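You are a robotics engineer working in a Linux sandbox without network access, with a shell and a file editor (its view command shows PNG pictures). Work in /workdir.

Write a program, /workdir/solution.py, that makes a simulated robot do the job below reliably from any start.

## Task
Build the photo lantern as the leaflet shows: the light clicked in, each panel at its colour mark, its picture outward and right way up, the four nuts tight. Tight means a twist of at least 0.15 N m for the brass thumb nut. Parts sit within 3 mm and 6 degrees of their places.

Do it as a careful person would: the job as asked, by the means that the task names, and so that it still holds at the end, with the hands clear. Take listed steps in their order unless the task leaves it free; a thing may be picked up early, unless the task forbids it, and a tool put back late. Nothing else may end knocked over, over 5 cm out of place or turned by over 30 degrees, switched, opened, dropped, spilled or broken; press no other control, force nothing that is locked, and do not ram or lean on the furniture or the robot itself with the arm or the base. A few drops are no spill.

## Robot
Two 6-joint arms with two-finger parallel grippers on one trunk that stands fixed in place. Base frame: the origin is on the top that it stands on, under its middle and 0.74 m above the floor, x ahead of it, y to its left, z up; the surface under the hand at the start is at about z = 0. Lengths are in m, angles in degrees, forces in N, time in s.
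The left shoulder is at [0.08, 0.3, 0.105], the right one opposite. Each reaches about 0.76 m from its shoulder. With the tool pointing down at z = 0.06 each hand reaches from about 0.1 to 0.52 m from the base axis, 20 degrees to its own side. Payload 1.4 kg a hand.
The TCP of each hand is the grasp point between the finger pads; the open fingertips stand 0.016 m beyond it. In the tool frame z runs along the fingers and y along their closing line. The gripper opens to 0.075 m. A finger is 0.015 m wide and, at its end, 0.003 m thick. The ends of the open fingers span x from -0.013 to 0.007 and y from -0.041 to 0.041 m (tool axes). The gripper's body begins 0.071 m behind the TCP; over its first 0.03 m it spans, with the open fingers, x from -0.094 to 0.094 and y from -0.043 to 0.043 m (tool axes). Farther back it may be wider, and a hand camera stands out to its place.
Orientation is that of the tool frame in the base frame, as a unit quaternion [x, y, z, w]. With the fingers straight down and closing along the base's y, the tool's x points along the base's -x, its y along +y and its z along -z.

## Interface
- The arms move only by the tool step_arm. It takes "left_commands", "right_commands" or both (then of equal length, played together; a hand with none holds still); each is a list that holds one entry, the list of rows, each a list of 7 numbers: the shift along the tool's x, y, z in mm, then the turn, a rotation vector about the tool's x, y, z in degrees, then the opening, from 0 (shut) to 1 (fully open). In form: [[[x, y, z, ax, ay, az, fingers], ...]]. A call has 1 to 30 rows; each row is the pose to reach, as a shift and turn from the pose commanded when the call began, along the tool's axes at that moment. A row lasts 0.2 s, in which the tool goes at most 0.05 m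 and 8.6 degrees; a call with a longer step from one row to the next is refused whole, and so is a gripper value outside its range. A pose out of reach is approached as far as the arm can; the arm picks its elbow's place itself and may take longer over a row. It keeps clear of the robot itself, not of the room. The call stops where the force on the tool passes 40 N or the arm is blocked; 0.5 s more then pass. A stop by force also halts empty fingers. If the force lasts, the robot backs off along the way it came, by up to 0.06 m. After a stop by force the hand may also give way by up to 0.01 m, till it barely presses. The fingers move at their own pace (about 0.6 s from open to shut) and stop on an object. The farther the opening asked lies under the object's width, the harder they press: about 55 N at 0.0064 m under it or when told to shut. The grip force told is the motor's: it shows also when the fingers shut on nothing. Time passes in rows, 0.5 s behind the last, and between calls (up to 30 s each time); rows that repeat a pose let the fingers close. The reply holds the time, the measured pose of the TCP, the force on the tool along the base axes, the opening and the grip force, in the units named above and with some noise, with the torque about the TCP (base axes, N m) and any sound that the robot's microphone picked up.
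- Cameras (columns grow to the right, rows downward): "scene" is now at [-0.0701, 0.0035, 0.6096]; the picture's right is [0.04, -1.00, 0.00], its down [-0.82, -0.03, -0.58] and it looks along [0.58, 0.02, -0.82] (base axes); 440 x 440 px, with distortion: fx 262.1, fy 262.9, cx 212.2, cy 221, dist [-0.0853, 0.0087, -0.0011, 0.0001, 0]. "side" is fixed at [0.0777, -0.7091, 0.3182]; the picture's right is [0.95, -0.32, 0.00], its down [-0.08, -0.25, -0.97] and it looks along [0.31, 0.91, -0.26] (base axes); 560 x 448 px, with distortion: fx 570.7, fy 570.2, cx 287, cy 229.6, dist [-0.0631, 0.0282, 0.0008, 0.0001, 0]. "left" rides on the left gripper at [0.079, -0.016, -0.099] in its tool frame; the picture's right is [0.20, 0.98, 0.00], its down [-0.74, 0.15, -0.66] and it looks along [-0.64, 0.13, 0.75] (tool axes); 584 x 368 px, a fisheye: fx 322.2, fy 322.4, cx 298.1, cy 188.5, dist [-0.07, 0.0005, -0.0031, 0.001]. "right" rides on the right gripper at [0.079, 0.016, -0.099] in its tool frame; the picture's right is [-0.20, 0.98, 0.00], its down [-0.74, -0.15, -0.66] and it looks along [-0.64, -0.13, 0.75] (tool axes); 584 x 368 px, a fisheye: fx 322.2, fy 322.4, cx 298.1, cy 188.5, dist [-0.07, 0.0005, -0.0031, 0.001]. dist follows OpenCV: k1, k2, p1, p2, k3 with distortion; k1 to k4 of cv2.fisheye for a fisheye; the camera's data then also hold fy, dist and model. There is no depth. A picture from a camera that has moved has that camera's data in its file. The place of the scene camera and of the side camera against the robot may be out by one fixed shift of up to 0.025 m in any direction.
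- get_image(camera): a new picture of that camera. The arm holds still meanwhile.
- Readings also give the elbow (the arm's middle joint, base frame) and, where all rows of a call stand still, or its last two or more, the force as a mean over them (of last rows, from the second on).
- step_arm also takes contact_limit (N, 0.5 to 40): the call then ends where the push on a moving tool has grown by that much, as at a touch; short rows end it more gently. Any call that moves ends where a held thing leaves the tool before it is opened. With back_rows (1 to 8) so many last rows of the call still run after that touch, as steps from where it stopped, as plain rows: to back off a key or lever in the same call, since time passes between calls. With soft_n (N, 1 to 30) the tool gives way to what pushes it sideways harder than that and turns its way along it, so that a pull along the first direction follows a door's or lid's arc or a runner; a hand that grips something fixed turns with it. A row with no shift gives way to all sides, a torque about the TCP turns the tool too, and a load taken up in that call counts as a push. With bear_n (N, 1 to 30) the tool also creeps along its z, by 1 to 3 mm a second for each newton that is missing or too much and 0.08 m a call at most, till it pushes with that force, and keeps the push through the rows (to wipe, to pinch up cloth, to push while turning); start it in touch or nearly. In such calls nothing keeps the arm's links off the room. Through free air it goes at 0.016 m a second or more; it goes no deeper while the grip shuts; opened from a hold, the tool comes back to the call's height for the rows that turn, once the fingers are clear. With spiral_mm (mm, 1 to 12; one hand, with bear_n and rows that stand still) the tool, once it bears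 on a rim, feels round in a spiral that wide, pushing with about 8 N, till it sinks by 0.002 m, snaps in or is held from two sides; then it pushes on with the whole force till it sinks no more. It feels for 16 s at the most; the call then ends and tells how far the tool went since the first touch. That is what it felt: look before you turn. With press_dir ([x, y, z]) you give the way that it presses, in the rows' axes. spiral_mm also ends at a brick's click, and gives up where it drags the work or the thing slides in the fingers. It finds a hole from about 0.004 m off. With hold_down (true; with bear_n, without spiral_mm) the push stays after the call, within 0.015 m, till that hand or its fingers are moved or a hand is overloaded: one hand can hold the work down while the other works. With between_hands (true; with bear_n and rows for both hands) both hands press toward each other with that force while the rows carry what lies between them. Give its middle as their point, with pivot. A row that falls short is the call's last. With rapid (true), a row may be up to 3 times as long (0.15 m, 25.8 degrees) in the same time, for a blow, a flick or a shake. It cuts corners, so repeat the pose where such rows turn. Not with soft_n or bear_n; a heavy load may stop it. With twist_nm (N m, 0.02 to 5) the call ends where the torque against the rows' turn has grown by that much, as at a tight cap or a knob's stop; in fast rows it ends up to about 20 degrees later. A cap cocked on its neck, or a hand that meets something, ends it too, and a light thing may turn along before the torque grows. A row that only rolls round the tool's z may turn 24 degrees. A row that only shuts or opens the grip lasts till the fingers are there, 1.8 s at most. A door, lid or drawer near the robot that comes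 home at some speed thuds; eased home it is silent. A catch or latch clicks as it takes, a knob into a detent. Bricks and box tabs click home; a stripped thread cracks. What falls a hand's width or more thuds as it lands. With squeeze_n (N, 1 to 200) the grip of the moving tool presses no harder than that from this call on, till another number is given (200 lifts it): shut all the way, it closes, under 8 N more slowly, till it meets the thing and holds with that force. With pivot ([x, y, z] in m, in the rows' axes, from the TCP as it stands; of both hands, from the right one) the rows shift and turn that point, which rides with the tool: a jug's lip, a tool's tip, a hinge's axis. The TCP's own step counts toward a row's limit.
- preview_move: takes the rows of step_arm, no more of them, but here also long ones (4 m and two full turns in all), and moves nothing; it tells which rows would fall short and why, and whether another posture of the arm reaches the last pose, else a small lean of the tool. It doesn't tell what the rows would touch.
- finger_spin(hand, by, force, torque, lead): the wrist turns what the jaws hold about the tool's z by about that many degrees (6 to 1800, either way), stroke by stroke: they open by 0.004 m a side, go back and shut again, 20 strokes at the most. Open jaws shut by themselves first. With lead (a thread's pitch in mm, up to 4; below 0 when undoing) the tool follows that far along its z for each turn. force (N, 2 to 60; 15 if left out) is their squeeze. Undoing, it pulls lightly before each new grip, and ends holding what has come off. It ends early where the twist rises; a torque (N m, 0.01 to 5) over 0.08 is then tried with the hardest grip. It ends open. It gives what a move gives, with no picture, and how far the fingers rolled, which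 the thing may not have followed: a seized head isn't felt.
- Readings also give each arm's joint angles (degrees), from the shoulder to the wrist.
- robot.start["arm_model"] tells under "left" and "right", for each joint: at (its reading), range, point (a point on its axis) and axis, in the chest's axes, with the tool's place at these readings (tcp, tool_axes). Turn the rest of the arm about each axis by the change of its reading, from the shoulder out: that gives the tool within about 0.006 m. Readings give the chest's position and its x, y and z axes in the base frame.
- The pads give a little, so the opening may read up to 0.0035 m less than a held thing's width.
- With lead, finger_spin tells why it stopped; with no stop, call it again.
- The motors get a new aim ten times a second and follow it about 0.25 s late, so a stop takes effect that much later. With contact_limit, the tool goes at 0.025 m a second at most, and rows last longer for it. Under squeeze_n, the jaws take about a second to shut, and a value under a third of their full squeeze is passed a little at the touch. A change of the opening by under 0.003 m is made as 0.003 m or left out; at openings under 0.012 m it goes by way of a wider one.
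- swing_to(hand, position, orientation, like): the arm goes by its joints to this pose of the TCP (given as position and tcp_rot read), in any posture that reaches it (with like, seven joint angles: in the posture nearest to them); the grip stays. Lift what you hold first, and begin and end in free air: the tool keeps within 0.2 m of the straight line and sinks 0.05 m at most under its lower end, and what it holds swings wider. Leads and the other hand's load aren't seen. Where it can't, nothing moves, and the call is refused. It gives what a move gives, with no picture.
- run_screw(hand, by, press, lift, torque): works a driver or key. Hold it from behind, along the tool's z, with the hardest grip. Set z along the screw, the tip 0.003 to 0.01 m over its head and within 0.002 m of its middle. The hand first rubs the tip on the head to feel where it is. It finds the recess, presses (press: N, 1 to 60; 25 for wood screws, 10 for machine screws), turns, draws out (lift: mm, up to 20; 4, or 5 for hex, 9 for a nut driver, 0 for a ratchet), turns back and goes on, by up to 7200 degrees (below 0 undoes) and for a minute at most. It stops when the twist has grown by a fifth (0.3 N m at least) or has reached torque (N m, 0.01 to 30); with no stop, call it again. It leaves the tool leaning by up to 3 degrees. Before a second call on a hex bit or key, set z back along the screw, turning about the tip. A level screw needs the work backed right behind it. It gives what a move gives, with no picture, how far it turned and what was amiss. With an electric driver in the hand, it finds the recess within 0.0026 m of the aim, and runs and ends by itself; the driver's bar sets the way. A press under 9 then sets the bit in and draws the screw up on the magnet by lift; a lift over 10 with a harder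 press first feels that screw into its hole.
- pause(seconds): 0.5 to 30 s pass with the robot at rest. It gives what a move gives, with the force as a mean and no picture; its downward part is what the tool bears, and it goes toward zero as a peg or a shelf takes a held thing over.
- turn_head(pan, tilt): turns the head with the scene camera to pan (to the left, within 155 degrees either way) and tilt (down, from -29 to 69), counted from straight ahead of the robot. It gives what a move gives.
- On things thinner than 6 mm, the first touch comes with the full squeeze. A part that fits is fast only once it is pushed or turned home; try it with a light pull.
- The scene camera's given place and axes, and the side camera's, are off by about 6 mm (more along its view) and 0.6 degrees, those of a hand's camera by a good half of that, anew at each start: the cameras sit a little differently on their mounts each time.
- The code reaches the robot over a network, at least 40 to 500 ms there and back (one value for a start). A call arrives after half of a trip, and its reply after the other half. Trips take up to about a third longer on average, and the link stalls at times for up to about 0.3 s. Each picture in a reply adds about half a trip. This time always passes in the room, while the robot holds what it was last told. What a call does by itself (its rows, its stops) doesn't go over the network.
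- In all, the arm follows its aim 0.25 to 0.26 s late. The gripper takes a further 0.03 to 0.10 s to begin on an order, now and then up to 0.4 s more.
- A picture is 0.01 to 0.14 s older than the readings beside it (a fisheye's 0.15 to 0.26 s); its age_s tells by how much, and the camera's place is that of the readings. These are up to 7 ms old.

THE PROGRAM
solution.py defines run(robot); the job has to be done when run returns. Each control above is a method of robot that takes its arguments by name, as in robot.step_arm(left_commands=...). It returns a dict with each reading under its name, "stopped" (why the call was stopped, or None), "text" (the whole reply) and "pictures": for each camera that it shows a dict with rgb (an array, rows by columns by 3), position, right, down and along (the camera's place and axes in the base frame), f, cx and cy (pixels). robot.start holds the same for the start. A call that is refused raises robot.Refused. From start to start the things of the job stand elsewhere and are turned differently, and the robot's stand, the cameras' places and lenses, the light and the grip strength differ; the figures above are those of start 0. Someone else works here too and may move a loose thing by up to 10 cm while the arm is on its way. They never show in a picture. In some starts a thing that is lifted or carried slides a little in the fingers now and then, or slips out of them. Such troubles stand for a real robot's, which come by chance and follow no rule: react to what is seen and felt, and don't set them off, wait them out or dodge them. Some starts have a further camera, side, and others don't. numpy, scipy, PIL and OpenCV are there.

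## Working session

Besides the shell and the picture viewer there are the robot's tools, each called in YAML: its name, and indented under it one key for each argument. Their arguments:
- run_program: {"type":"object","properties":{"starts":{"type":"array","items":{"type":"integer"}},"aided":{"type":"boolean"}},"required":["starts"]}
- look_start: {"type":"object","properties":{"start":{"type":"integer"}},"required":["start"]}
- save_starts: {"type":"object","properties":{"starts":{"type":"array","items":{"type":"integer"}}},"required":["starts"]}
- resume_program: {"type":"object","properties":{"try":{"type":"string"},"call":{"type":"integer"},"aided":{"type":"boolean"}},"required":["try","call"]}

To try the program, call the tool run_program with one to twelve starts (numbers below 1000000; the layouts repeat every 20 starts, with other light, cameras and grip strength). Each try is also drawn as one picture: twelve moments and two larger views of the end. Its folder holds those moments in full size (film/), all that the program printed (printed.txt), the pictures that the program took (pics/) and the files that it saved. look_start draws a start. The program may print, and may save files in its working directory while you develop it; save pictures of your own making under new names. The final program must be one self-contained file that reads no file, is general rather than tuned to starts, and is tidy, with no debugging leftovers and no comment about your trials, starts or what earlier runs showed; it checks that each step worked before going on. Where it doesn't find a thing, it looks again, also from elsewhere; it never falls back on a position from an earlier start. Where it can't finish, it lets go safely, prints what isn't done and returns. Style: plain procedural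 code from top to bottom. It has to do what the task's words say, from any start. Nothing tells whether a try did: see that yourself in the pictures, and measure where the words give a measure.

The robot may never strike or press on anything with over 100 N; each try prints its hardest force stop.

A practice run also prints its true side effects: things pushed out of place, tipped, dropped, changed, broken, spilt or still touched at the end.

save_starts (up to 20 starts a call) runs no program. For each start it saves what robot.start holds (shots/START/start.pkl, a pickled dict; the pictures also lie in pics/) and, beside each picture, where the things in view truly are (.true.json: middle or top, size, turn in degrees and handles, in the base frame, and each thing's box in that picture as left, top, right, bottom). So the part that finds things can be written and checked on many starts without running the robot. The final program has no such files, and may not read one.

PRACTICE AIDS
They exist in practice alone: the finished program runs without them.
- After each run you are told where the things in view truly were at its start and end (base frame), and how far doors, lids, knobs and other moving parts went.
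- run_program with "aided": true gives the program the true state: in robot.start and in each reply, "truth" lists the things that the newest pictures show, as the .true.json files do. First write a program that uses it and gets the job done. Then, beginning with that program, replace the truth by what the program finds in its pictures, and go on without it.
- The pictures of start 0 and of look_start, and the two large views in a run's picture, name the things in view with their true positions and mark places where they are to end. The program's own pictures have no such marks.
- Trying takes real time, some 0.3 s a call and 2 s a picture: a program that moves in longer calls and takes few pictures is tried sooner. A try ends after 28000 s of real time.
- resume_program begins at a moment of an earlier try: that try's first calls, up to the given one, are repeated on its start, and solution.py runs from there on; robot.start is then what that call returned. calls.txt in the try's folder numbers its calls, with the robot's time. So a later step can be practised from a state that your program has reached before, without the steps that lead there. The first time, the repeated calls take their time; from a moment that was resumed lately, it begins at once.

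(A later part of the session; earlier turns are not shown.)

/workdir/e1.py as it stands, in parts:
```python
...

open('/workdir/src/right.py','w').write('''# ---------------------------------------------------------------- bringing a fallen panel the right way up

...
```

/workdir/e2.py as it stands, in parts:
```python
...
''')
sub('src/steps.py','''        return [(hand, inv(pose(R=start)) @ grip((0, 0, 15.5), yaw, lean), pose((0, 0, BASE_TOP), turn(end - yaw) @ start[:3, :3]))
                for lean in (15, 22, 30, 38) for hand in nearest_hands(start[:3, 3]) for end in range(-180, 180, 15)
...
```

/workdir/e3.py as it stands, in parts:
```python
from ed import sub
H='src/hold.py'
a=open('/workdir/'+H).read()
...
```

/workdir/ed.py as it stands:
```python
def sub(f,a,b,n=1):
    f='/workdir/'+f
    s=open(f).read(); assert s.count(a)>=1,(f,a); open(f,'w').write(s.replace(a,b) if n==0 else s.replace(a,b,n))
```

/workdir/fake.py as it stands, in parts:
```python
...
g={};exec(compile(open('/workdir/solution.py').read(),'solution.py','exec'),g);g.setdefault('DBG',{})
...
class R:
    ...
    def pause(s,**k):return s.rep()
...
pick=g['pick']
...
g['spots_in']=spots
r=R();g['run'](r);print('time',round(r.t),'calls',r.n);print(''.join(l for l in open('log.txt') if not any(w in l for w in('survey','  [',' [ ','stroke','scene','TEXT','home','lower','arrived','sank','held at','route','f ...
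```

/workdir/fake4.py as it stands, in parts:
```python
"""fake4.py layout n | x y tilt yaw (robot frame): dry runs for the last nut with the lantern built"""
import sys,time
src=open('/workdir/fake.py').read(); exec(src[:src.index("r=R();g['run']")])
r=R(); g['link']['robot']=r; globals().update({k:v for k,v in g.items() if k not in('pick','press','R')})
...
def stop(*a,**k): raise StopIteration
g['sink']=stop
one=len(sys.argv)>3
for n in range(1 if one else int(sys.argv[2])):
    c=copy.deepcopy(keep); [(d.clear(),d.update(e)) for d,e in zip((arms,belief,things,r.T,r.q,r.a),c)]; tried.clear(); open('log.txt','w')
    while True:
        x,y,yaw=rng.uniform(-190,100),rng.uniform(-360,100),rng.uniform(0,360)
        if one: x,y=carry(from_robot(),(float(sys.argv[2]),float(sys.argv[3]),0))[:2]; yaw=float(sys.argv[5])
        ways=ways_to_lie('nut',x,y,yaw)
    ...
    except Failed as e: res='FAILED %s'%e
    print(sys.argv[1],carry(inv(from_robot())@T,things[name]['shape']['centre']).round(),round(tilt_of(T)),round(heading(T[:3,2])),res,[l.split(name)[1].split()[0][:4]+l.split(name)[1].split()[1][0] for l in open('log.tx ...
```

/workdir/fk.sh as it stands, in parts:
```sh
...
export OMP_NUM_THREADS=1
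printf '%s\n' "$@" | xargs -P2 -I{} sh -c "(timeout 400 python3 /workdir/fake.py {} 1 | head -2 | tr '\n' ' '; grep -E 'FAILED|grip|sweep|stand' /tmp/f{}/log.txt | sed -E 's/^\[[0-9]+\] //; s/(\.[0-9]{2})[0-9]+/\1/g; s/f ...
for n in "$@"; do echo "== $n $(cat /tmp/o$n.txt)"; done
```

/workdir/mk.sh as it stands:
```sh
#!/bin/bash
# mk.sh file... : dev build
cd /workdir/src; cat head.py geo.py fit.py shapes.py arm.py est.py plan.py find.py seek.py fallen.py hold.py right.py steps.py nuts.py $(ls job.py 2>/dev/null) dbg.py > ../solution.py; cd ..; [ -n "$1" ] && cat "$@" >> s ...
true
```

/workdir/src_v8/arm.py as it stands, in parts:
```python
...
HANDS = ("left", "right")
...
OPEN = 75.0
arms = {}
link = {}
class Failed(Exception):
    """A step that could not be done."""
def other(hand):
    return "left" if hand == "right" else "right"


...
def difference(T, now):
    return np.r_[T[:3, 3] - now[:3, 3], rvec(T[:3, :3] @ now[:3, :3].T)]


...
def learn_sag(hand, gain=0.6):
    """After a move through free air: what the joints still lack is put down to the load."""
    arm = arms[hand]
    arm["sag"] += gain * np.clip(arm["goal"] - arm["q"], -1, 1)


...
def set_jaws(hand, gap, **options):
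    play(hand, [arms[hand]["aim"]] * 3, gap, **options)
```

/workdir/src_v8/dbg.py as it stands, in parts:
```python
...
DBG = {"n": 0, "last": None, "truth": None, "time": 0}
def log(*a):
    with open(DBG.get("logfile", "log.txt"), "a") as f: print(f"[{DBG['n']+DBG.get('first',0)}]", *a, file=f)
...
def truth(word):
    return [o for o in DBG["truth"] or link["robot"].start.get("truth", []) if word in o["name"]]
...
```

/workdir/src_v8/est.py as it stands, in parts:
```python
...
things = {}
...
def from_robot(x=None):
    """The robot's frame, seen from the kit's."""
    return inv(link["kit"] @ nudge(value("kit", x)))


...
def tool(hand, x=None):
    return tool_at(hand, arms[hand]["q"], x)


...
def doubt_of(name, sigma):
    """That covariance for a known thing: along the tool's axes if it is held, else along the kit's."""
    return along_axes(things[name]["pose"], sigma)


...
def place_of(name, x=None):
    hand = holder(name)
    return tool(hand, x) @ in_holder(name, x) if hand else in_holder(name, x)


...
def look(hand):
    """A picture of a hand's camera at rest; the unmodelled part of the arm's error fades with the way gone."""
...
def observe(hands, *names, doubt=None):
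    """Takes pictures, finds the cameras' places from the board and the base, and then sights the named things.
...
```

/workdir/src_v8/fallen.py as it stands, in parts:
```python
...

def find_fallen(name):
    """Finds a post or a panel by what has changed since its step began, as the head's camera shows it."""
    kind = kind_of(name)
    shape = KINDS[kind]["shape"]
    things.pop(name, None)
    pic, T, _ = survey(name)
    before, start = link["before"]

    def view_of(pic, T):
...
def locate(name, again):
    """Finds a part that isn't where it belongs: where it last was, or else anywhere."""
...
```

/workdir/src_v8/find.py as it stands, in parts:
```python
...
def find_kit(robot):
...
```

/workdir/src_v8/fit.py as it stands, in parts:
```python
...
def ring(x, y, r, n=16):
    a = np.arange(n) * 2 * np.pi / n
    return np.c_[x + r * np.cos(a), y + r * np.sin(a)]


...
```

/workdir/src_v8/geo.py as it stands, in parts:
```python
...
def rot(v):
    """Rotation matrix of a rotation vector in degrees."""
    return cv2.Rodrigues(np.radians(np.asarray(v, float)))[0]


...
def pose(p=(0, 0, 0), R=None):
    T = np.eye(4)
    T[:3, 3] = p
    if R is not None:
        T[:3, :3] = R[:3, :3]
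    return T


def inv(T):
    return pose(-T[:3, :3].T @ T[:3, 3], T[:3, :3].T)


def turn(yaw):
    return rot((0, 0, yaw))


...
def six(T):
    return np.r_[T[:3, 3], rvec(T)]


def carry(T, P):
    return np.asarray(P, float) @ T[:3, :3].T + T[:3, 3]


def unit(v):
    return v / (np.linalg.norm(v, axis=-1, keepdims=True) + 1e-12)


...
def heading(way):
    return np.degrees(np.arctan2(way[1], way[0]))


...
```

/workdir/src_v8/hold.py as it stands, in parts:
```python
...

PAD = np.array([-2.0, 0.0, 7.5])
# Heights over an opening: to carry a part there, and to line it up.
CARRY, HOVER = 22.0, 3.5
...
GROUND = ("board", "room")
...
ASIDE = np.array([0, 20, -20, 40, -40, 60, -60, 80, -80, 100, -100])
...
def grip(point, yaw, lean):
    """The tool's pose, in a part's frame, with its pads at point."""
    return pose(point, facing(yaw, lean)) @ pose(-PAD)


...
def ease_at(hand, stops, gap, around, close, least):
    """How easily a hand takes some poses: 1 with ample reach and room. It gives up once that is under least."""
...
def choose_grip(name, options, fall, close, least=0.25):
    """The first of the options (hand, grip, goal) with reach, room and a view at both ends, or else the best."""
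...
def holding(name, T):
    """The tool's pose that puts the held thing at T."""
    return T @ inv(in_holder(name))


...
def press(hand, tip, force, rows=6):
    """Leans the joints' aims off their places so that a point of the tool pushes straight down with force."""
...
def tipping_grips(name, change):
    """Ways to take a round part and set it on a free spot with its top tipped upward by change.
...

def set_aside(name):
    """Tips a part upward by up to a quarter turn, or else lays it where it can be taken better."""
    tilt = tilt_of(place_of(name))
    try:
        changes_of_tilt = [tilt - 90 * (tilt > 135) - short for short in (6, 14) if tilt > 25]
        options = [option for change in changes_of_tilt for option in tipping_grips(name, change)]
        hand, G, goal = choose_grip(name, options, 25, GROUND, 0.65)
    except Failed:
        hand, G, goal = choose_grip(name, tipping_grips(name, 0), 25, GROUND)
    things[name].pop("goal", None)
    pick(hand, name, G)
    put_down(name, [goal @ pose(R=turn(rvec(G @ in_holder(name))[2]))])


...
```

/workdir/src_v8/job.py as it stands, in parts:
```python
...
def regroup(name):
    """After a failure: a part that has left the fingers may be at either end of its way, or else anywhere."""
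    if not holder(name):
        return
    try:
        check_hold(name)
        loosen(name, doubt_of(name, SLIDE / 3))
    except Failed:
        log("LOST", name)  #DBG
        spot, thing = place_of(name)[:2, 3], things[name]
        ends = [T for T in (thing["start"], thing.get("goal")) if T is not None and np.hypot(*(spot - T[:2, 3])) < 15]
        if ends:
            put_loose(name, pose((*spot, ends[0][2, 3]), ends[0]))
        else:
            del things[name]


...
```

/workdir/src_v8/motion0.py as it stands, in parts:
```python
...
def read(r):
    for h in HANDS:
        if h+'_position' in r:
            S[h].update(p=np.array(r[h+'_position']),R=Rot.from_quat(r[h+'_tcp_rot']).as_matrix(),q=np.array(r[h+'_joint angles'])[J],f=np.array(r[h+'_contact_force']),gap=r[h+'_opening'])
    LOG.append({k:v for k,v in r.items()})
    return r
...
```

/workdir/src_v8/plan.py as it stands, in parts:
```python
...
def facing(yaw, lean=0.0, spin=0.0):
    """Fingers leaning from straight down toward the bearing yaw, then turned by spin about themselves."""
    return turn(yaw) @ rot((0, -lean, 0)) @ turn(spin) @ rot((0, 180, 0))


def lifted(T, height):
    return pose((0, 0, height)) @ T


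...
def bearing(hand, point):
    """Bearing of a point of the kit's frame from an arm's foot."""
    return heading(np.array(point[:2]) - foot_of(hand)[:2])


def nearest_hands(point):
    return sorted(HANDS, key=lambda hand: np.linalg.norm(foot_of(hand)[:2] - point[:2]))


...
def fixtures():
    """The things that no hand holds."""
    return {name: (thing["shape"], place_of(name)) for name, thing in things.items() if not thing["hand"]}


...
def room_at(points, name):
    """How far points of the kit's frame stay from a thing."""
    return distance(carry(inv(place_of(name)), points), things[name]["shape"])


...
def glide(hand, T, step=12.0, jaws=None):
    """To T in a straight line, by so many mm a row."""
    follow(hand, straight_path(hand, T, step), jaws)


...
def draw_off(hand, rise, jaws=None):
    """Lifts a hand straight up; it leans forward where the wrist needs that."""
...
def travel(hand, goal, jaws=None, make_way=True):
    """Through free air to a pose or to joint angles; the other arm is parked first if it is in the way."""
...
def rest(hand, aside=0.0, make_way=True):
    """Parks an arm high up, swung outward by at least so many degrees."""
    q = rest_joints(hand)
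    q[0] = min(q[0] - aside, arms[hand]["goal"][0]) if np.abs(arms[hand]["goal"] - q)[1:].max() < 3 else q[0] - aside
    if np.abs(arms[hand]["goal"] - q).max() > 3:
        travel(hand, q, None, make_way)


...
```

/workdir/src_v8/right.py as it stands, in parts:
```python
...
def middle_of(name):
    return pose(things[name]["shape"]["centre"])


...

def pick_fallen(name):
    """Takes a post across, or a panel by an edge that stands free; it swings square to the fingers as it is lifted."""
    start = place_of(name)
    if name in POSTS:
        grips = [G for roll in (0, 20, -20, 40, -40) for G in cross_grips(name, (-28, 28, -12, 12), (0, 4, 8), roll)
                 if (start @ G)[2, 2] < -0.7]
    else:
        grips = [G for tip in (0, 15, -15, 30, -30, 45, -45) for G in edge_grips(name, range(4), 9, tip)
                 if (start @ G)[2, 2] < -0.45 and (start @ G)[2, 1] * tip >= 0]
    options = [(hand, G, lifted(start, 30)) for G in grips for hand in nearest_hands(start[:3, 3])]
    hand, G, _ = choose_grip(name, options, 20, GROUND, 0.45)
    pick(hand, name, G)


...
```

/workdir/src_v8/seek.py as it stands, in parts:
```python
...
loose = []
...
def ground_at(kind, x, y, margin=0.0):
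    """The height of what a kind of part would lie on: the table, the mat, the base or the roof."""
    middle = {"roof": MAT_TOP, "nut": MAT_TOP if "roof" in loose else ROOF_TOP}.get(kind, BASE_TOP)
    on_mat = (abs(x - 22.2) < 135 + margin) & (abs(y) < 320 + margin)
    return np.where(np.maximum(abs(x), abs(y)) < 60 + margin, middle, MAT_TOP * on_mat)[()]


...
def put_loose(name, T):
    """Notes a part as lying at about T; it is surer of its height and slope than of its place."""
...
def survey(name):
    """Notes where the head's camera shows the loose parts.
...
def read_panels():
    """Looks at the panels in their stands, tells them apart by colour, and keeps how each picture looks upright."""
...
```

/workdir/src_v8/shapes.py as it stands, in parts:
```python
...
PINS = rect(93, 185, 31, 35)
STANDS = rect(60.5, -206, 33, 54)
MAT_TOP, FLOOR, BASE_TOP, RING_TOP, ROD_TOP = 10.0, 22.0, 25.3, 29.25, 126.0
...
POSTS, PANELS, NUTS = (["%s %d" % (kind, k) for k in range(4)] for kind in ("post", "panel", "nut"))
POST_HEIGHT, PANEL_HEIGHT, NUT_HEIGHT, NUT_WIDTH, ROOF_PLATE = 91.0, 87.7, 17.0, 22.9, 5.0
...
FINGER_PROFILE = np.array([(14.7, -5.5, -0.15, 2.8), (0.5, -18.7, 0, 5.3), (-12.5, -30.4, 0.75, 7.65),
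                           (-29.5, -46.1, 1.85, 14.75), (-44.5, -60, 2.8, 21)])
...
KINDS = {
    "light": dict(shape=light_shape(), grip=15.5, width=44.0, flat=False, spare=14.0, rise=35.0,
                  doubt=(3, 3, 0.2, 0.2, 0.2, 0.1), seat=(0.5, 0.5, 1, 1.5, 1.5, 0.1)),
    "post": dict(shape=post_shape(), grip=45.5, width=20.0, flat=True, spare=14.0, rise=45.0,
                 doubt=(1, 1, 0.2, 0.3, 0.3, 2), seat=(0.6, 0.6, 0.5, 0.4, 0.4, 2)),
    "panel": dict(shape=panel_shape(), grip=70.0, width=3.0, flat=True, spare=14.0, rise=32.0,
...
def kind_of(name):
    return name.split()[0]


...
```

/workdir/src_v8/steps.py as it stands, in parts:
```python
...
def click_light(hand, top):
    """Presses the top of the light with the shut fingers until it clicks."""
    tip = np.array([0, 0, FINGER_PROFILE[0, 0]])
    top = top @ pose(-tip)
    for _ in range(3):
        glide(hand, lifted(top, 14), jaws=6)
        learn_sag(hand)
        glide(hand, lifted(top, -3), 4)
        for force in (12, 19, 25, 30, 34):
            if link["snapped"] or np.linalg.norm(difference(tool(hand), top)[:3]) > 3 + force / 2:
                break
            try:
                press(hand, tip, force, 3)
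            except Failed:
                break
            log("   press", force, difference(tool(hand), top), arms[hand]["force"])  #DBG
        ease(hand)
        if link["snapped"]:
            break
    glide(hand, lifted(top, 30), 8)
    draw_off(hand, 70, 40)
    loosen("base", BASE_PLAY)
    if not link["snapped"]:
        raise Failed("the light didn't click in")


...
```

```bash
cd /workdir && cat > src/exp41.py <<'E'
# corner pinch test
def ptruth(): return [(o['name'][:3],(carry(from_robot(),np.array(o['centre'])*1000)).round().tolist(),o.get('tilt'),o.get('yaw')) for o in truth('panel') if (o.get('tilt') or 0)>10]
def corner_grips(name, depth):
    T=place_of(name); up=np.sign(T[2,0]); out=[]
    for sy,sz in product((1,-1),repeat=2):
        c=carry(T@middle_of(name),(0,sy*38.4,sz*PANEL_HEIGHT/2)); b=-unit(T[:3,1]*sy+T[:3,2]*sz)
        for flip,lean in product((180,0),(0,12,-12)):
            R=facing(heading(b)+flip,lean); edge=np.array([5.5 if flip else -7,0,14.7])
            out.append(inv(T)@pose(c+b*depth+(0,0,-1.0),R)@pose(-edge))
    return out
def main(robot):
    find_kit(robot); loose.extend(["light","roof",*NUTS]); read_panels(); name=PANELS[2]
    link["before"]=(survey(name)[0],place_of(name))
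    hand,G,_=choose_grip(name,[('right',grip((0,0,PANEL_HEIGHT-16),yaw,24),lifted(place_of(name),30)) for yaw in (90,-90)],20,())
    pick(hand,name,G)
    spot=np.array([-20.,-150,MAT_TOP]); T=pose(spot,place_of(name)[:3,:3]@rot((0,22*np.sign(-place_of(name)[0,0]),0)))
    travel(hand,holding(name,lifted(T,25))); glide(hand,holding(name,lifted(T,3)),5); set_jaws(hand,60); draw_off(hand,90); del things[name]
    for depth,squeeze in ((14,200),(14,10),(22,25),(9,200)):
        try:
            if not find_fallen(name): log('not found'); break
            log('TRUTH',ptruth(),six(place_of(name)@middle_of(name)))
            start=place_of(name); around={k:v for k,v in fixtures().items() if k not in(name,'board','room')}
            best=max(((ease_at(h,[start@G,lifted(start@G,30)],2*depth+14,around,(),0),-n,h,G) for h in HANDS[::-1] for n,G in enumerate(corner_grips(name,depth))),key=lambda x:x[:2]); _,n,hand,G=best; log('corner',best[:3])
            rest(other(hand)); travel(hand,lifted(start@G,30),2*depth+14); observe([hand],name,doubt=doubt_of(name,(1,1,1,1,1,1)))
            glide(hand,lifted(place_of(name)@G,12),7); learn_sag(hand,.8); glide(hand,lifted(place_of(name)@G,-2.5),3)
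            log('down',difference(tool(hand),place_of(name)@G),arms[hand]['force'])
            set_jaws(hand,0,squeeze_n=squeeze); log('GAP',arms[hand]['gap']); look(hand); log('TRUTH',ptruth()); set_jaws(hand,0); log('GAP',arms[hand]['gap'])
            if arms[hand]['gap']>4:
                draw_off(hand,25); look(hand); log('GAP up',arms[hand]['gap'],ptruth()); robot.pause(seconds=15); set_jaws(hand,0); look(hand); log('GAP later',arms[hand]['gap'],ptruth())
                glide(hand,lifted(tool(hand),-22),4)
            set_jaws(hand,60,squeeze_n=200); draw_off(hand,60)
        except Failed as e: log('FAILED',e); set_jaws(hand,60,squeeze_n=200); draw_off(hand,60)
        things.pop(name,None)
E
python3 - <<'E'
import re
s=open('/workdir/src/shapes.py').read(); print(re.findall(r'^STANDS.*|^PINS.*',s,re.M))
E
./mk.sh src/exp41.py; cat > /tmp/fk41.py <<'E'
import sys
src=open('/workdir/fake.py').read(); exec(src[:src.index("r=R();g['run']")])
def ff(name):
    g['put_loose'](name,g['resting'](name,g['rot']((0,-90,0)),np.array([-60.,-150,10]))); return True
g['find_fallen']=ff
r=R();g['run'](r); print(''.join(l for l in open('log.txt') if any(w in l for w in('corner','GAP','FAIL','Error','down','File','FINI'))))
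E
OMP_NUM_THREADS=1 python3 /tmp/fk41.py 9 | cut -c1-200 | head -20
```

```text
['PINS = rect(93, 185, 31, 35)', 'STANDS = rect(60.5, -206, 33, 54)']
[55] corner (1.0, 0, 'right')
[60] down [-0.18  0.06 -2.55  0.    0.    0.06] [0 0 0]
[61] GAP 3.0
[63] GAP 3.0
[65] corner (1.0, 0, 'right')
[70] down [-0.18  0.06 -2.57  0.    0.01  0.06] [0 0 0]
[71] GAP 3.0
[73] GAP 3.0
[75] corner (1.0, 0, 'right')
[80] down [ 0.61 -0.58 -2.57  0.    0.01 -0.23] [0 0 0]
[81] GAP 3.0
[83] GAP 3.0
[85] corner (1.0, -2, 'right')
[90] down [-0.21  0.17 -2.41 -0.04 -0.11  0.13] [0 0 0]
[91] GAP 3.0
[93] GAP 3.0
[95] FINISHED 102.29999999999991
```

```bash
cd /workdir && sed -i 's/spot=np.array(\[-20.,-150,MAT_TOP\])/spot=np.array([10.,135,MAT_TOP])/; s/for h in HANDS\[::-1\]/for h in HANDS/' src/exp41.py && sed -i 's/\[-60.,-150,10\]/[-35.,135,10]/' /tmp/fk41.py && ./mk.sh src/exp41.py && OMP_NUM_THREADS=1 python3 /tmp/fk41.py 2 | cut -c1-200 | grep -v GAP | head -20
```

```text
[56] corner (1.0, -12, 'left')
[64] down [-0.03  0.09 -2.62  0.04 -0.01  0.01] [0 0 0]
[69] corner (1.0, -12, 'left')
[74] down [ 0.01  0.13 -2.63  0.04 -0.   -0.  ] [0 0 0]
[79] corner (1.0, -15, 'left')
[85] down [-0.1  -0.19 -2.54 -0.07  0.03  0.03] [0 0 0]
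[90] corner (1.0, -11, 'left')
[96] down [ 0.01  0.08 -2.52  0.08 -0.02 -0.05] [0 0 0]
[101] FINISHED 131.39999999999992
```

run_program:
  starts: [2,5]
  aided: true

```text
start 2: the program ran to its end; ended at 308 s after 191 calls; force stops 0; side effects: none; picture: runs/030_start2/film.png
truly, at the start (base frame, m): lantern post middle [0.457, 0.23, 0.056], turned -90.0 degrees; red lantern panel middle [0.425, -0.18, 0.054], turned -90.0 degrees; lantern post middle [0.395, 0.23, 0.056], turned -90.0 degrees; yellow lantern panel middle [0.359, -0.072, 0.054], turned -90.0 degrees; lantern post middle [0.457, 0.3, 0.056], turned -90.0 degrees; green lantern panel middle [0.359, -0.18, 0.054], turned -90.0 degrees; lantern post middle [0.395, 0.3, 0.056], turned -90.0 degrees; blue lantern panel middle [0.425, -0.072, 0.054], turned -90.0 degrees; lantern roof middle [0.251, 0.352, 0.028], turned 65.0 degrees; lantern puck light middle [0.436, 0.077, 0.023], turned -170.0 degrees; brass thumb nut middle [0.272, -0.008, 0.019], turned -105.0 degrees; brass thumb nut middle [0.228, -0.11, 0.019], turned 38.0 degrees; brass thumb nut middle [0.178, -0.151, 0.009], turned -3.0 degrees; brass thumb nut middle [0.267, -0.204, 0.019], turned -90.0 degrees; lantern base middle [0.333, 0.08, 0.068], turned -90.0 degrees; lantern kit board middle [0.355, 0.08, 0.013], turned -90.0 degrees
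truly, at the end (base frame, m): lantern post middle [0.457, 0.23, 0.056], turned -90.0 degrees; red lantern panel middle [0.428, -0.18, 0.054], turned -90.0 degrees; lantern post middle [0.395, 0.23, 0.056], turned -48.0 degrees; yellow lantern panel middle [0.362, -0.072, 0.054], turned -90.0 degrees; lantern post middle [0.457, 0.3, 0.056], turned -90.0 degrees; green lantern panel middle [0.331, 0.23, 0.012], turned -83.0 degrees; lantern post middle [0.395, 0.3, 0.056], turned -90.0 degrees; blue lantern panel middle [0.428, -0.072, 0.054], turned -90.0 degrees; lantern roof middle [0.251, 0.355, 0.028], turned 67.0 degrees; lantern puck light middle [0.436, 0.077, 0.023], turned -170.0 degrees; brass thumb nut middle [0.272, -0.008, 0.019], turned -105.0 degrees; brass thumb nut middle [0.228, -0.11, 0.019], turned 38.0 degrees; brass thumb nut middle [0.178, -0.151, 0.009], turned -3.0 degrees; brass thumb nut middle [0.267, -0.204, 0.019], turned -90.0 degrees; lantern base middle [0.333, 0.079, 0.068], turned -90.0 degrees; lantern kit board middle [0.355, 0.08, 0.013], turned -90.0 degrees

start 5: the program ran to its end; ended at 358 s after 191 calls; force stops 0; side effects: none; picture: runs/030_start5/film.png
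truly, at the start (base frame, m): lantern post middle [0.407, 0.18, 0.056], turned -90.0 degrees; red lantern panel middle [0.375, -0.23, 0.054], turned -90.0 degrees; lantern post middle [0.345, 0.18, 0.056], turned -90.0 degrees; yellow lantern panel middle [0.309, -0.122, 0.054], turned -90.0 degrees; lantern post middle [0.407, 0.25, 0.056], turned -90.0 degrees; green lantern panel middle [0.309, -0.23, 0.054], turned -90.0 degrees; lantern post middle [0.345, 0.25, 0.056], turned -90.0 degrees; blue lantern panel middle [0.375, -0.122, 0.054], turned -90.0 degrees; lantern roof middle [0.196, 0.325, 0.028], turned 110.0 degrees; lantern puck light middle [0.421, -0.014, 0.023], turned 124.0 degrees; brass thumb nut middle [0.217, -0.092, 0.019], turned -90.0 degrees; brass thumb nut middle [0.138, -0.119, 0.009], turned 81.0 degrees; brass thumb nut middle [0.155, -0.178, 0.011], turned -99.0 degrees; brass thumb nut middle [0.232, -0.251, 0.019], turned 46.0 degrees; lantern base middle [0.283, 0.03, 0.068], turned -90.0 degrees; lantern kit board middle [0.305, 0.03, 0.013], turned -90.0 degrees
truly, at the end (base frame, m): lantern post middle [0.407, 0.18, 0.056], turned -90.0 degrees; red lantern panel middle [0.377, -0.23, 0.054], turned -90.0 degrees; lantern post middle [0.345, 0.179, 0.056], turned -104.0 degrees; yellow lantern panel middle [0.311, -0.122, 0.054], turned -90.0 degrees; lantern post middle [0.407, 0.25, 0.056], turned -90.0 degrees; green lantern panel middle [0.293, 0.192, 0.012], turned -104.0 degrees; lantern post middle [0.345, 0.25, 0.056], turned -90.0 degrees; blue lantern panel middle [0.377, -0.122, 0.054], turned -90.0 degrees; lantern roof middle [0.196, 0.325, 0.028], turned 110.0 degrees; lantern puck light middle [0.421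, -0.014, 0.023], turned 124.0 degrees; brass thumb nut middle [0.217, -0.092, 0.019], turned -90.0 degrees; brass thumb nut middle [0.138, -0.119, 0.009], turned 81.0 degrees; brass thumb nut middle [0.155, -0.178, 0.011], turned -99.0 degrees; brass thumb nut middle [0.232, -0.251, 0.019], turned 46.0 degrees; lantern base middle [0.283, 0.03, 0.068], turned -90.0 degrees; lantern kit board middle [0.305, 0.03, 0.013], turned -90.0 degrees
```

```bash
cd /workdir; for s in 2 5; do grep -E "corner|GAP|FAIL|Error|down|TRUTH|FINI|not found|inspect" runs/030_start$s/log.txt | sed -E 's/ +/ /g' | cut -c1-170; done
```

```text
[80] inspect panel 2 0 1.0 [1. 1. 1. 1.]
[80] TRUTH [('gre', [-35.0, 136.0, 12.0], 90, -90.0)] [-38.33 134.3 11.35 0.23 90.11 0.74]
[80] corner (1.0, -18, 'left')
[86] down [-0.41 0.15 0.33 -0.06 0.07 0.28] [-0.9 0. 5.5]
[87] GAP 0.0
[89] TRUTH [('gre', [-26.0, 149.0, 12.0], 90, -90.0)]
[90] GAP 0.0
[114] inspect panel 2 0 0.9836065573770492 [0.98 0.98 0.98 0.98]
[114] TRUTH [('gre', [-26.0, 149.0, 12.0], 90, -90.0)] [ -26.26 148.71 11.33 126.53 0.01 -127.91]
[114] corner (1.0, 0, 'left')
[121] down [-0.39 -0.47 -0.4 -0.08 0.09 0.08] [-0.9 0.1 4.4]
[122] GAP 0.0
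[124] TRUTH [('gre', [-12.0, 159.0, 12.0], 90, -88.0)]
[125] GAP 0.0
[149] inspect panel 2 9 0.8928571428571429 [0.97 0.89 0.89 0.89]
[149] TRUTH [('gre', [-12.0, 159.0, 12.0], 90, -88.0)] [ -13.76 159.86 10.93 126.26 1.85 -125.8 ]
[149] corner (np.float64(0.9464076977084154), -16, 'left')
[154] down [0.03 0.66 2.26 0.19 0.33 0.32] [-1.4 -1.1 7. ]
[155] GAP 0.0
[156] TRUTH [('gre', [10.0, 144.0, 12.0], 90, -87.0)]
[157] GAP 0.0
[181] inspect panel 2 9 0.9090909090909091 [1. 0.98 0.95 0.95]
[181] TRUTH [('gre', [10.0, 144.0, 12.0], 90, -87.0)] [ 8.39 143.5 11.28 123.96 2.39 -127.18]
[181] corner (np.float64(0.7377088753316114), -8, 'left')
[186] down [ 0.29 -0.06 1.97 -0.14 0.07 -0.07] [ 0.5 -1. 3.7]
[187] GAP 0.0
[188] TRUTH [('gre', [9.0, 150.0, 12.0], 90, -86.0)]
[189] GAP 0.0
[191] FINISHED 308.4
[80] inspect panel 2 0 0.9848484848484849 [0.98 0.98 0.98 0.98]
[80] TRUTH [('gre', [-38.0, 137.0, 12.0], 90, -90.0)] [ -40.86 134.48 11.37 -127.12 -1.03 127.12]
[80] corner (1.0, 0, 'left')
[85] down [ 0.5 0.25 0.37 0.19 -0.03 -0.26] [-0.6 -0.1 5.6]
[86] GAP 0.0
[88] TRUTH [('gre', [-23.0, 147.0, 12.0], 90, -93.0)]
[89] GAP 0.0
[114] inspect panel 2 0 1.0 [1. 1. 1. 1.]
[114] TRUTH [('gre', [-22.0, 147.0, 12.0], 90, -93.0)] [ -23.69 144.95 11.32 -125.41 2.98 125.9 ]
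[114] corner (1.0, 0, 'left')
[119] down [ 1.06 0.97 -0.33 -0.15 0.09 -0.09] [-2.1 0.5 5.5]
[120] GAP 0.0
[122] TRUTH [('gre', [-2.0, 165.0, 12.0], 90, -92.0)]
[123] GAP 0.0
[147] inspect panel 2 0 1.0 [1. 1. 1. 1.]
[147] TRUTH [('gre', [-1.0, 165.0, 12.0], 90, -92.0)] [ -2.18 164.04 11.37 1.26 90.96 -1.3 ]
[147] corner (np.float64(0.5224651432486817), -18, 'left')
[154] down [-0.09 -0.81 0.75 -0.08 0.16 -0.02] [-0.5 0.2 6.9]
[155] GAP 0.0
[156] TRUTH [('gre', [13.0, 175.0, 12.0], 90, -98.0)]
[157] GAP 0.0
[181] inspect panel 2 0 1.0 [1. 1. 1. 1.]
[181] TRUTH [('gre', [14.0, 175.0, 12.0], 90, -98.0)] [ 14.45 174.44 11.32 5.74 90.51 -6.05]
[181] corner (1.0, -10, 'left')
[186] down [-0.99 0.06 1.53 0.22 0.19 -0.02] [-0.4 0.6 6. ]
[187] GAP 0.0
[188] TRUTH [('gre', [12.0, 163.0, 12.0], 90, -104.0)]
[189] GAP 0.0
[191] FINISHED 358.0
```

```bash
cd /workdir && python3 - <<'E'
from ed import sub
sub('src/hold.py','''def set_aside(name):
''','''def shove(name):
    """Pushes a part that can't be gripped where it lies out into the open, with shut fingers; then it is lost."""
    start, shape, around = place_of(name), things[name]["shape"], fixtures()
    others = {key: part for key, part in around.items() if key != name}
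    middle, points = carry(start, shape["centre"]), carry(start, shape["points"])
    best = (0.5, None)
    for way in [turn(yaw)[:, 0] for yaw in range(0, 360, 20)]:
        swept = [points + way * far + (x, y, 3) for far in (10, 25, 45) for x, y in ring(0, 0, far / 4, 6)]
        if min(room_at(np.vstack(swept), key) for key in others) < 0:
            continue
        back = next(far for far in range(100) if room_at([middle - way * far], name) > 8)
        for hand, rise, lean, aside in product(nearest_hands(middle), (-3, 1, 5), (15, 35, 50), ASIDE[:9:2]):
            T = pose(middle - way * back + (0, 0, rise), facing(bearing(hand, middle) + aside, lean)) @ pose(-TIP)
            stops = [lifted(T, 35), T, pose(way * (back + 15)) @ T]
            score = ease_at(hand, stops[:2], 0, around, (name,), best[0])
            if score > best[0]:
                score = min(score, ease_at(hand, stops[2:], 0, others, (), best[0]))
                best = max(best, (score, (hand, inv(start) @ stops)), key=lambda pair: pair[0])
    log("shove", name, best[0], best[1] and (best[1][0], (start @ best[1][1])[1:, :3, 3]))  #DBG
    if best[1] is None:
        return
    hand, stops = best[1]
    rest(other(hand))
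    travel(hand, start @ stops[0], 0)
    observe([hand], name, doubt=doubt_of(name, KINDS[kind_of(name)]["doubt"]))
    for T in place_of(name) @ stops:
        glide(hand, T, 4)
    draw_off(hand, 40, 40)
    del things[name]
    raise Failed("the %s had to be pushed clear" % name)


def set_aside(name):
''')
E
grep -n "TIP\b" src/*.py | grep -v exp
```

```text
src/hold.py:393:            T = pose(middle - way * back + (0, 0, rise), facing(bearing(hand, middle) + aside, lean)) @ pose(-TIP)
```

```bash
cd /workdir && cp src_v8/hold.py src/hold.py && python3 - <<'E'
from ed import sub
sub('src/hold.py','''def set_aside(name):
''','''def shove(name):
    """Pushes a part out into the open with the shut fingers, and finds it again; False if there is no way to."""
    start, shape, around = place_of(name), things[name]["shape"], fixtures()
    others = {key: part for key, part in around.items() if key != name}
    middle, points = carry(start, shape["centre"]), carry(start, shape["points"])
    aims = [aim for aim in middle + np.outer((-3, 1, 5), (0, 0, 1)) if room_at([aim + (0, 0, 2)], name) < 0]
    best = (0.2, None)
    for way in [turn(yaw)[:, 0] for yaw in range(0, 360, 20)]:
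        swept = [points + way * far + (x, y, 3) for far in (10, 25, 45) for x, y in ring(0, 0, far / 4, 6)]
        if min(room_at(np.vstack(swept), key) for key in others) < 0:
            continue
        for aim, hand, lean, aside in product(aims, nearest_hands(middle), (15, 35, 50), (0, 40, -40, 80, -80)):
            back = next(far for far in range(0, 100, 2) if room_at([aim - way * far], name) > 7)
            T = pose(aim - way * back, facing(bearing(hand, aim) + aside, lean)) @ pose(-TIP)
            stops = [lifted(T, 35), T, pose(way * 35) @ T]
            score = ease_at(hand, stops[:2], 0, around, (name,), best[0]) if best[0] < 1 else 0
            if score > best[0]:
                score = min(score, ease_at(hand, stops[2:], 0, others, (), best[0]))
                best = max(best, (score, (hand, inv(start) @ stops)), key=lambda pair: pair[0])
    log("shove", name, best[0], best[1] and (best[1][0], (start @ best[1][1])[1:, :3, 3]))  #DBG
    if best[1] is None:
        return False
    hand, stops = best[1]
    rest(other(hand), 40)
    travel(hand, start @ stops[0], 0)
    observe([hand], name, doubt=doubt_of(name, KINDS[kind_of(name)]["doubt"]))
    for T in place_of(name) @ stops:
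        glide(hand, T, 4)
    del things[name]
    draw_off(hand, 50)
    set_jaws(hand, OPEN)
    locate(name, False)
    return True


def stray_grip(name, options, fall):
    """Chooses among the options() for a part that lies astray; while none of them is good, it is pushed clear."""
    for _ in range(2):
        with suppress(Failed):
            return choose_grip(name, options(), fall, GROUND, 0.45)
        if not shove(name):
            break
    return choose_grip(name, options(), fall, GROUND)


def set_aside(name):
''')
sub('src/hold.py','''        hand, G, goal = choose_grip(name, tipping_grips(name, 0), 25, GROUND)''','''        hand, G, goal = stray_grip(name, lambda: tipping_grips(name, 0), 25)''')
sub('src/hold.py','''PAD = np.array([-2.0, 0.0, 7.5])
''','''PAD, TIP = np.array([-2.0, 0.0, 7.5]), np.array([0, 0, FINGER_PROFILE[0, 0]])
''')
sub('src/steps.py','''    tip = np.array([0, 0, FINGER_PROFILE[0, 0]])
    top = top @ pose(-tip)
''','''    top = top @ pose(-TIP)
''')
sub('src/steps.py','press(hand, tip, force, 3)','press(hand, TIP, force, 3)')
sub('src/right.py','''def pick_fallen(name):
    """Takes a post across, or a panel by an edge that stands free; it swings square to the fingers as it is lifted."""
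''','''def fallen_grips(name):
    """Ways to take a post across, or a panel by an edge; it swings square to the fingers as it is lifted."""
''')
sub('src/right.py','''    options = [(hand, G, lifted(start, 30)) for G in grips for hand in nearest_hands(start[:3, 3])]
    hand, G, _ = choose_grip(name, options, 20, GROUND, 0.45)
    pick(hand, name, G)
''','''    return [(hand, G, lifted(start, 30)) for G in grips for hand in nearest_hands(start[:3, 3])]
''')
sub('src/right.py','''        pick_fallen(name)
''','''        hand, G, _ = stray_grip(name, lambda: fallen_grips(name), 20)
        pick(hand, name, G)
''')
sub('fake4.py',"g['sink']=stop","""g['sink']=stop
def loc(name,again):
    l=[l for l in open('log.txt')]; T=keepT[0]; w=unit((tool(lasth[0])[:3,3]-T[:3,3])*(1,1,0)); x,y=T[:2,3]+w[:2]*42; put_loose(name,pose((x,y,T[2,3]-ground_at('nut',*T[:2,3])+ground_at('nut',x,y)),T))
g['locate']=loc; keepT=[0]; lasth=[0]; _sh=g['shove']; _do=g['draw_off']
def sh(name): keepT[0]=place_of(name); return _sh(name)
def do(h,*a): lasth[0]=h; return _do(h,*a)
g['shove']=sh; g['draw_off']=do""")
sub('fake4.py',"if '] grip' in l]","if '] grip' in l or '] shove' in l and 'None' not in l],['S'+l.split()[4][:4] for l in open('log.txt') if '] shove' in l]")
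E
./mk.sh; export OMP_NUM_THREADS=1; (timeout 570 python3 fake4.py 5 36 > /tmp/a5.txt 2>&1 &  timeout 570 python3 fake4.py 8 36 > /tmp/a8.txt 2>&1; wait); cat /tmp/a5.txt /tmp/a8.txt | grep -c OK;  cat /tmp/a5.txt /tmp/a8.txt | grep -E "FAILED|'S|Error" | cut -c1-150
```

```text
66
5 [ 332. -143.   21.] 90 -90 OK ['0.67(', '1.0r', '1.0r', '1.0r'] ['S0.67'] 9s
5 [310. -79.  20.] 52 180 OK ['0.69(', '0.74l', '1.0l', '1.0l'] ['S0.69'] 10s
5 [ 158. -160.   11.] 90 -120 OK ['0.90(', '1.0l', '1.0l', '1.0l'] ['S0.90'] 18s
5 [ 112. -226.   11.] 90 -150 FAILED no way was found to hold the nut 3 [] ['S0.2'] 3s
5 [205. -43.  20.] 52 90 OK ['1.0(', '0.74r', '1.0r', '1.0r'] ['S1.0'] 13s
5 [159.  19.  10.] 52 90 OK ['0.47(', '1.0l', '1.0l', '1.0l'] ['S0.47'] 20s
5 [348. 110.  21.] 90 0 OK ['1.0(', '0.49l', '1.0l', '1.0l'] ['S1.0'] 8s
5 [360.   5.  20.] 52 60 FAILED no way was found to hold the nut 3 [] ['S0.2'] 8s
5 [ 381. -302.   10.] 52 0 OK ['0.82(', '1.0r', '1.0r', '1.0r'] ['S0.82'] 12s
5 [155.  31.  11.] 90 -30 OK ['0.63(', '1.0l', '1.0l', '1.0l'] ['S0.63'] 18s
5 [361.  81.  20.] 52 -60 FAILED no way was found to hold the nut 3 [] ['S0.2'] 8s
5 [359.  52.  20.] 52 0 FAILED no way was found to hold the nut 3 [] ['S0.2'] 7s
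5 [202.  14.  20.] 52 90 OK ['0.40(', '0.95(', '1.0l', '1.0l', '1.0l'] ['S0.40', 'S0.95'] 35s
5 [159.  11.  11.] 90 0 FAILED no way was found to hold the nut 3 ['0.39(', '1.0('] ['S0.39', 'S1.0'] 14s
5 [ 355. -141.   20.] 52 60 OK ['0.74(', '0.60r', '1.0r', '1.0r'] ['S0.74'] 10s
5 [291. -50.  20.] 52 0 OK ['0.36(', '0.49l', '1.0l', '1.0l'] ['S0.36'] 14s
5 [ 356. -242.   21.] 90 -90 OK ['0.73(', '1.0r', '1.0r', '1.0r'] ['S0.73'] 10s
8 [252.  99.  21.] 90 -30 OK ['0.69(', '0.34l', '1.0l', '1.0l'] ['S0.69', 'S0.2'] 19s
8 [254. 142.  21.] 90 -90 OK ['1.0(', '0.37l', '1.0l', '1.0l'] ['S1.0', 'S0.2'] 11s
8 [ 209. -184.   11.] 90 90 OK ['0.69(', '1.0r', '1.0r', '1.0r'] ['S0.69'] 16s
8 [209.  73.  11.] 90 120 OK ['0.62(', '1.0l', '1.0l', '1.0l'] ['S0.62'] 17s
8 [ 205. -188.   11.] 90 60 OK ['1.0(', '1.0r', '1.0l', '1.0l'] ['S1.0'] 6s
8 [229.  84.  21.] 90 30 FAILED the left arm found no free way ['1.0l'] [] 18s
8 [209. 141.  10.] 52 -120 OK ['0.47(', '1.0l', '1.0l', '1.0l'] ['S0.47'] 16s
8 [207. 179.  10.] 52 -90 OK ['0.57(', '1.0l', '1.0l', '1.0l'] ['S0.57'] 15s
8 [205.   8.  11.] 90 60 OK ['1.0(', '0.71r', '1.0l', '1.0l'] ['S1.0'] 9s
8 [ 207. -142.   11.] 90 90 OK ['0.69(', '1.0r', '1.0l', '1.0l'] ['S0.69'] 12s
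8 [309. 158.  21.] 90 60 OK ['0.55(', '1.0l', '1.0l', '1.0l'] ['S0.55'] 15s
8 [ 207. -176.   10.] 52 60 OK ['0.75(', '1.0r', '1.0r', '1.0r'] ['S0.75'] 11s
```

```bash
cd /workdir && cp src/exp22.py src/exp42.py && sed -i "s/^MODES=.*/MODES=[('light','roof','nut')]/" src/exp42.py && cat >> src/exp42.py <<'E'
def tighten(name, rod): pass
E
./mk.sh; ./fk.sh 3 7 | cut -c1-100; ./mk.sh src/exp42.py; python3 -c "compile(open('solution.py').read(),'s','exec')"
```

```text
== 3 The lantern is built. time 1116 calls 722 light 1.0 left |post 1 1.0 left |post 2 1.0 left |pos
== 7 The lantern is built. time 1109 calls 722 light 1.0 left |post 1 1.0 left |post 2 1.0 left |pos
```

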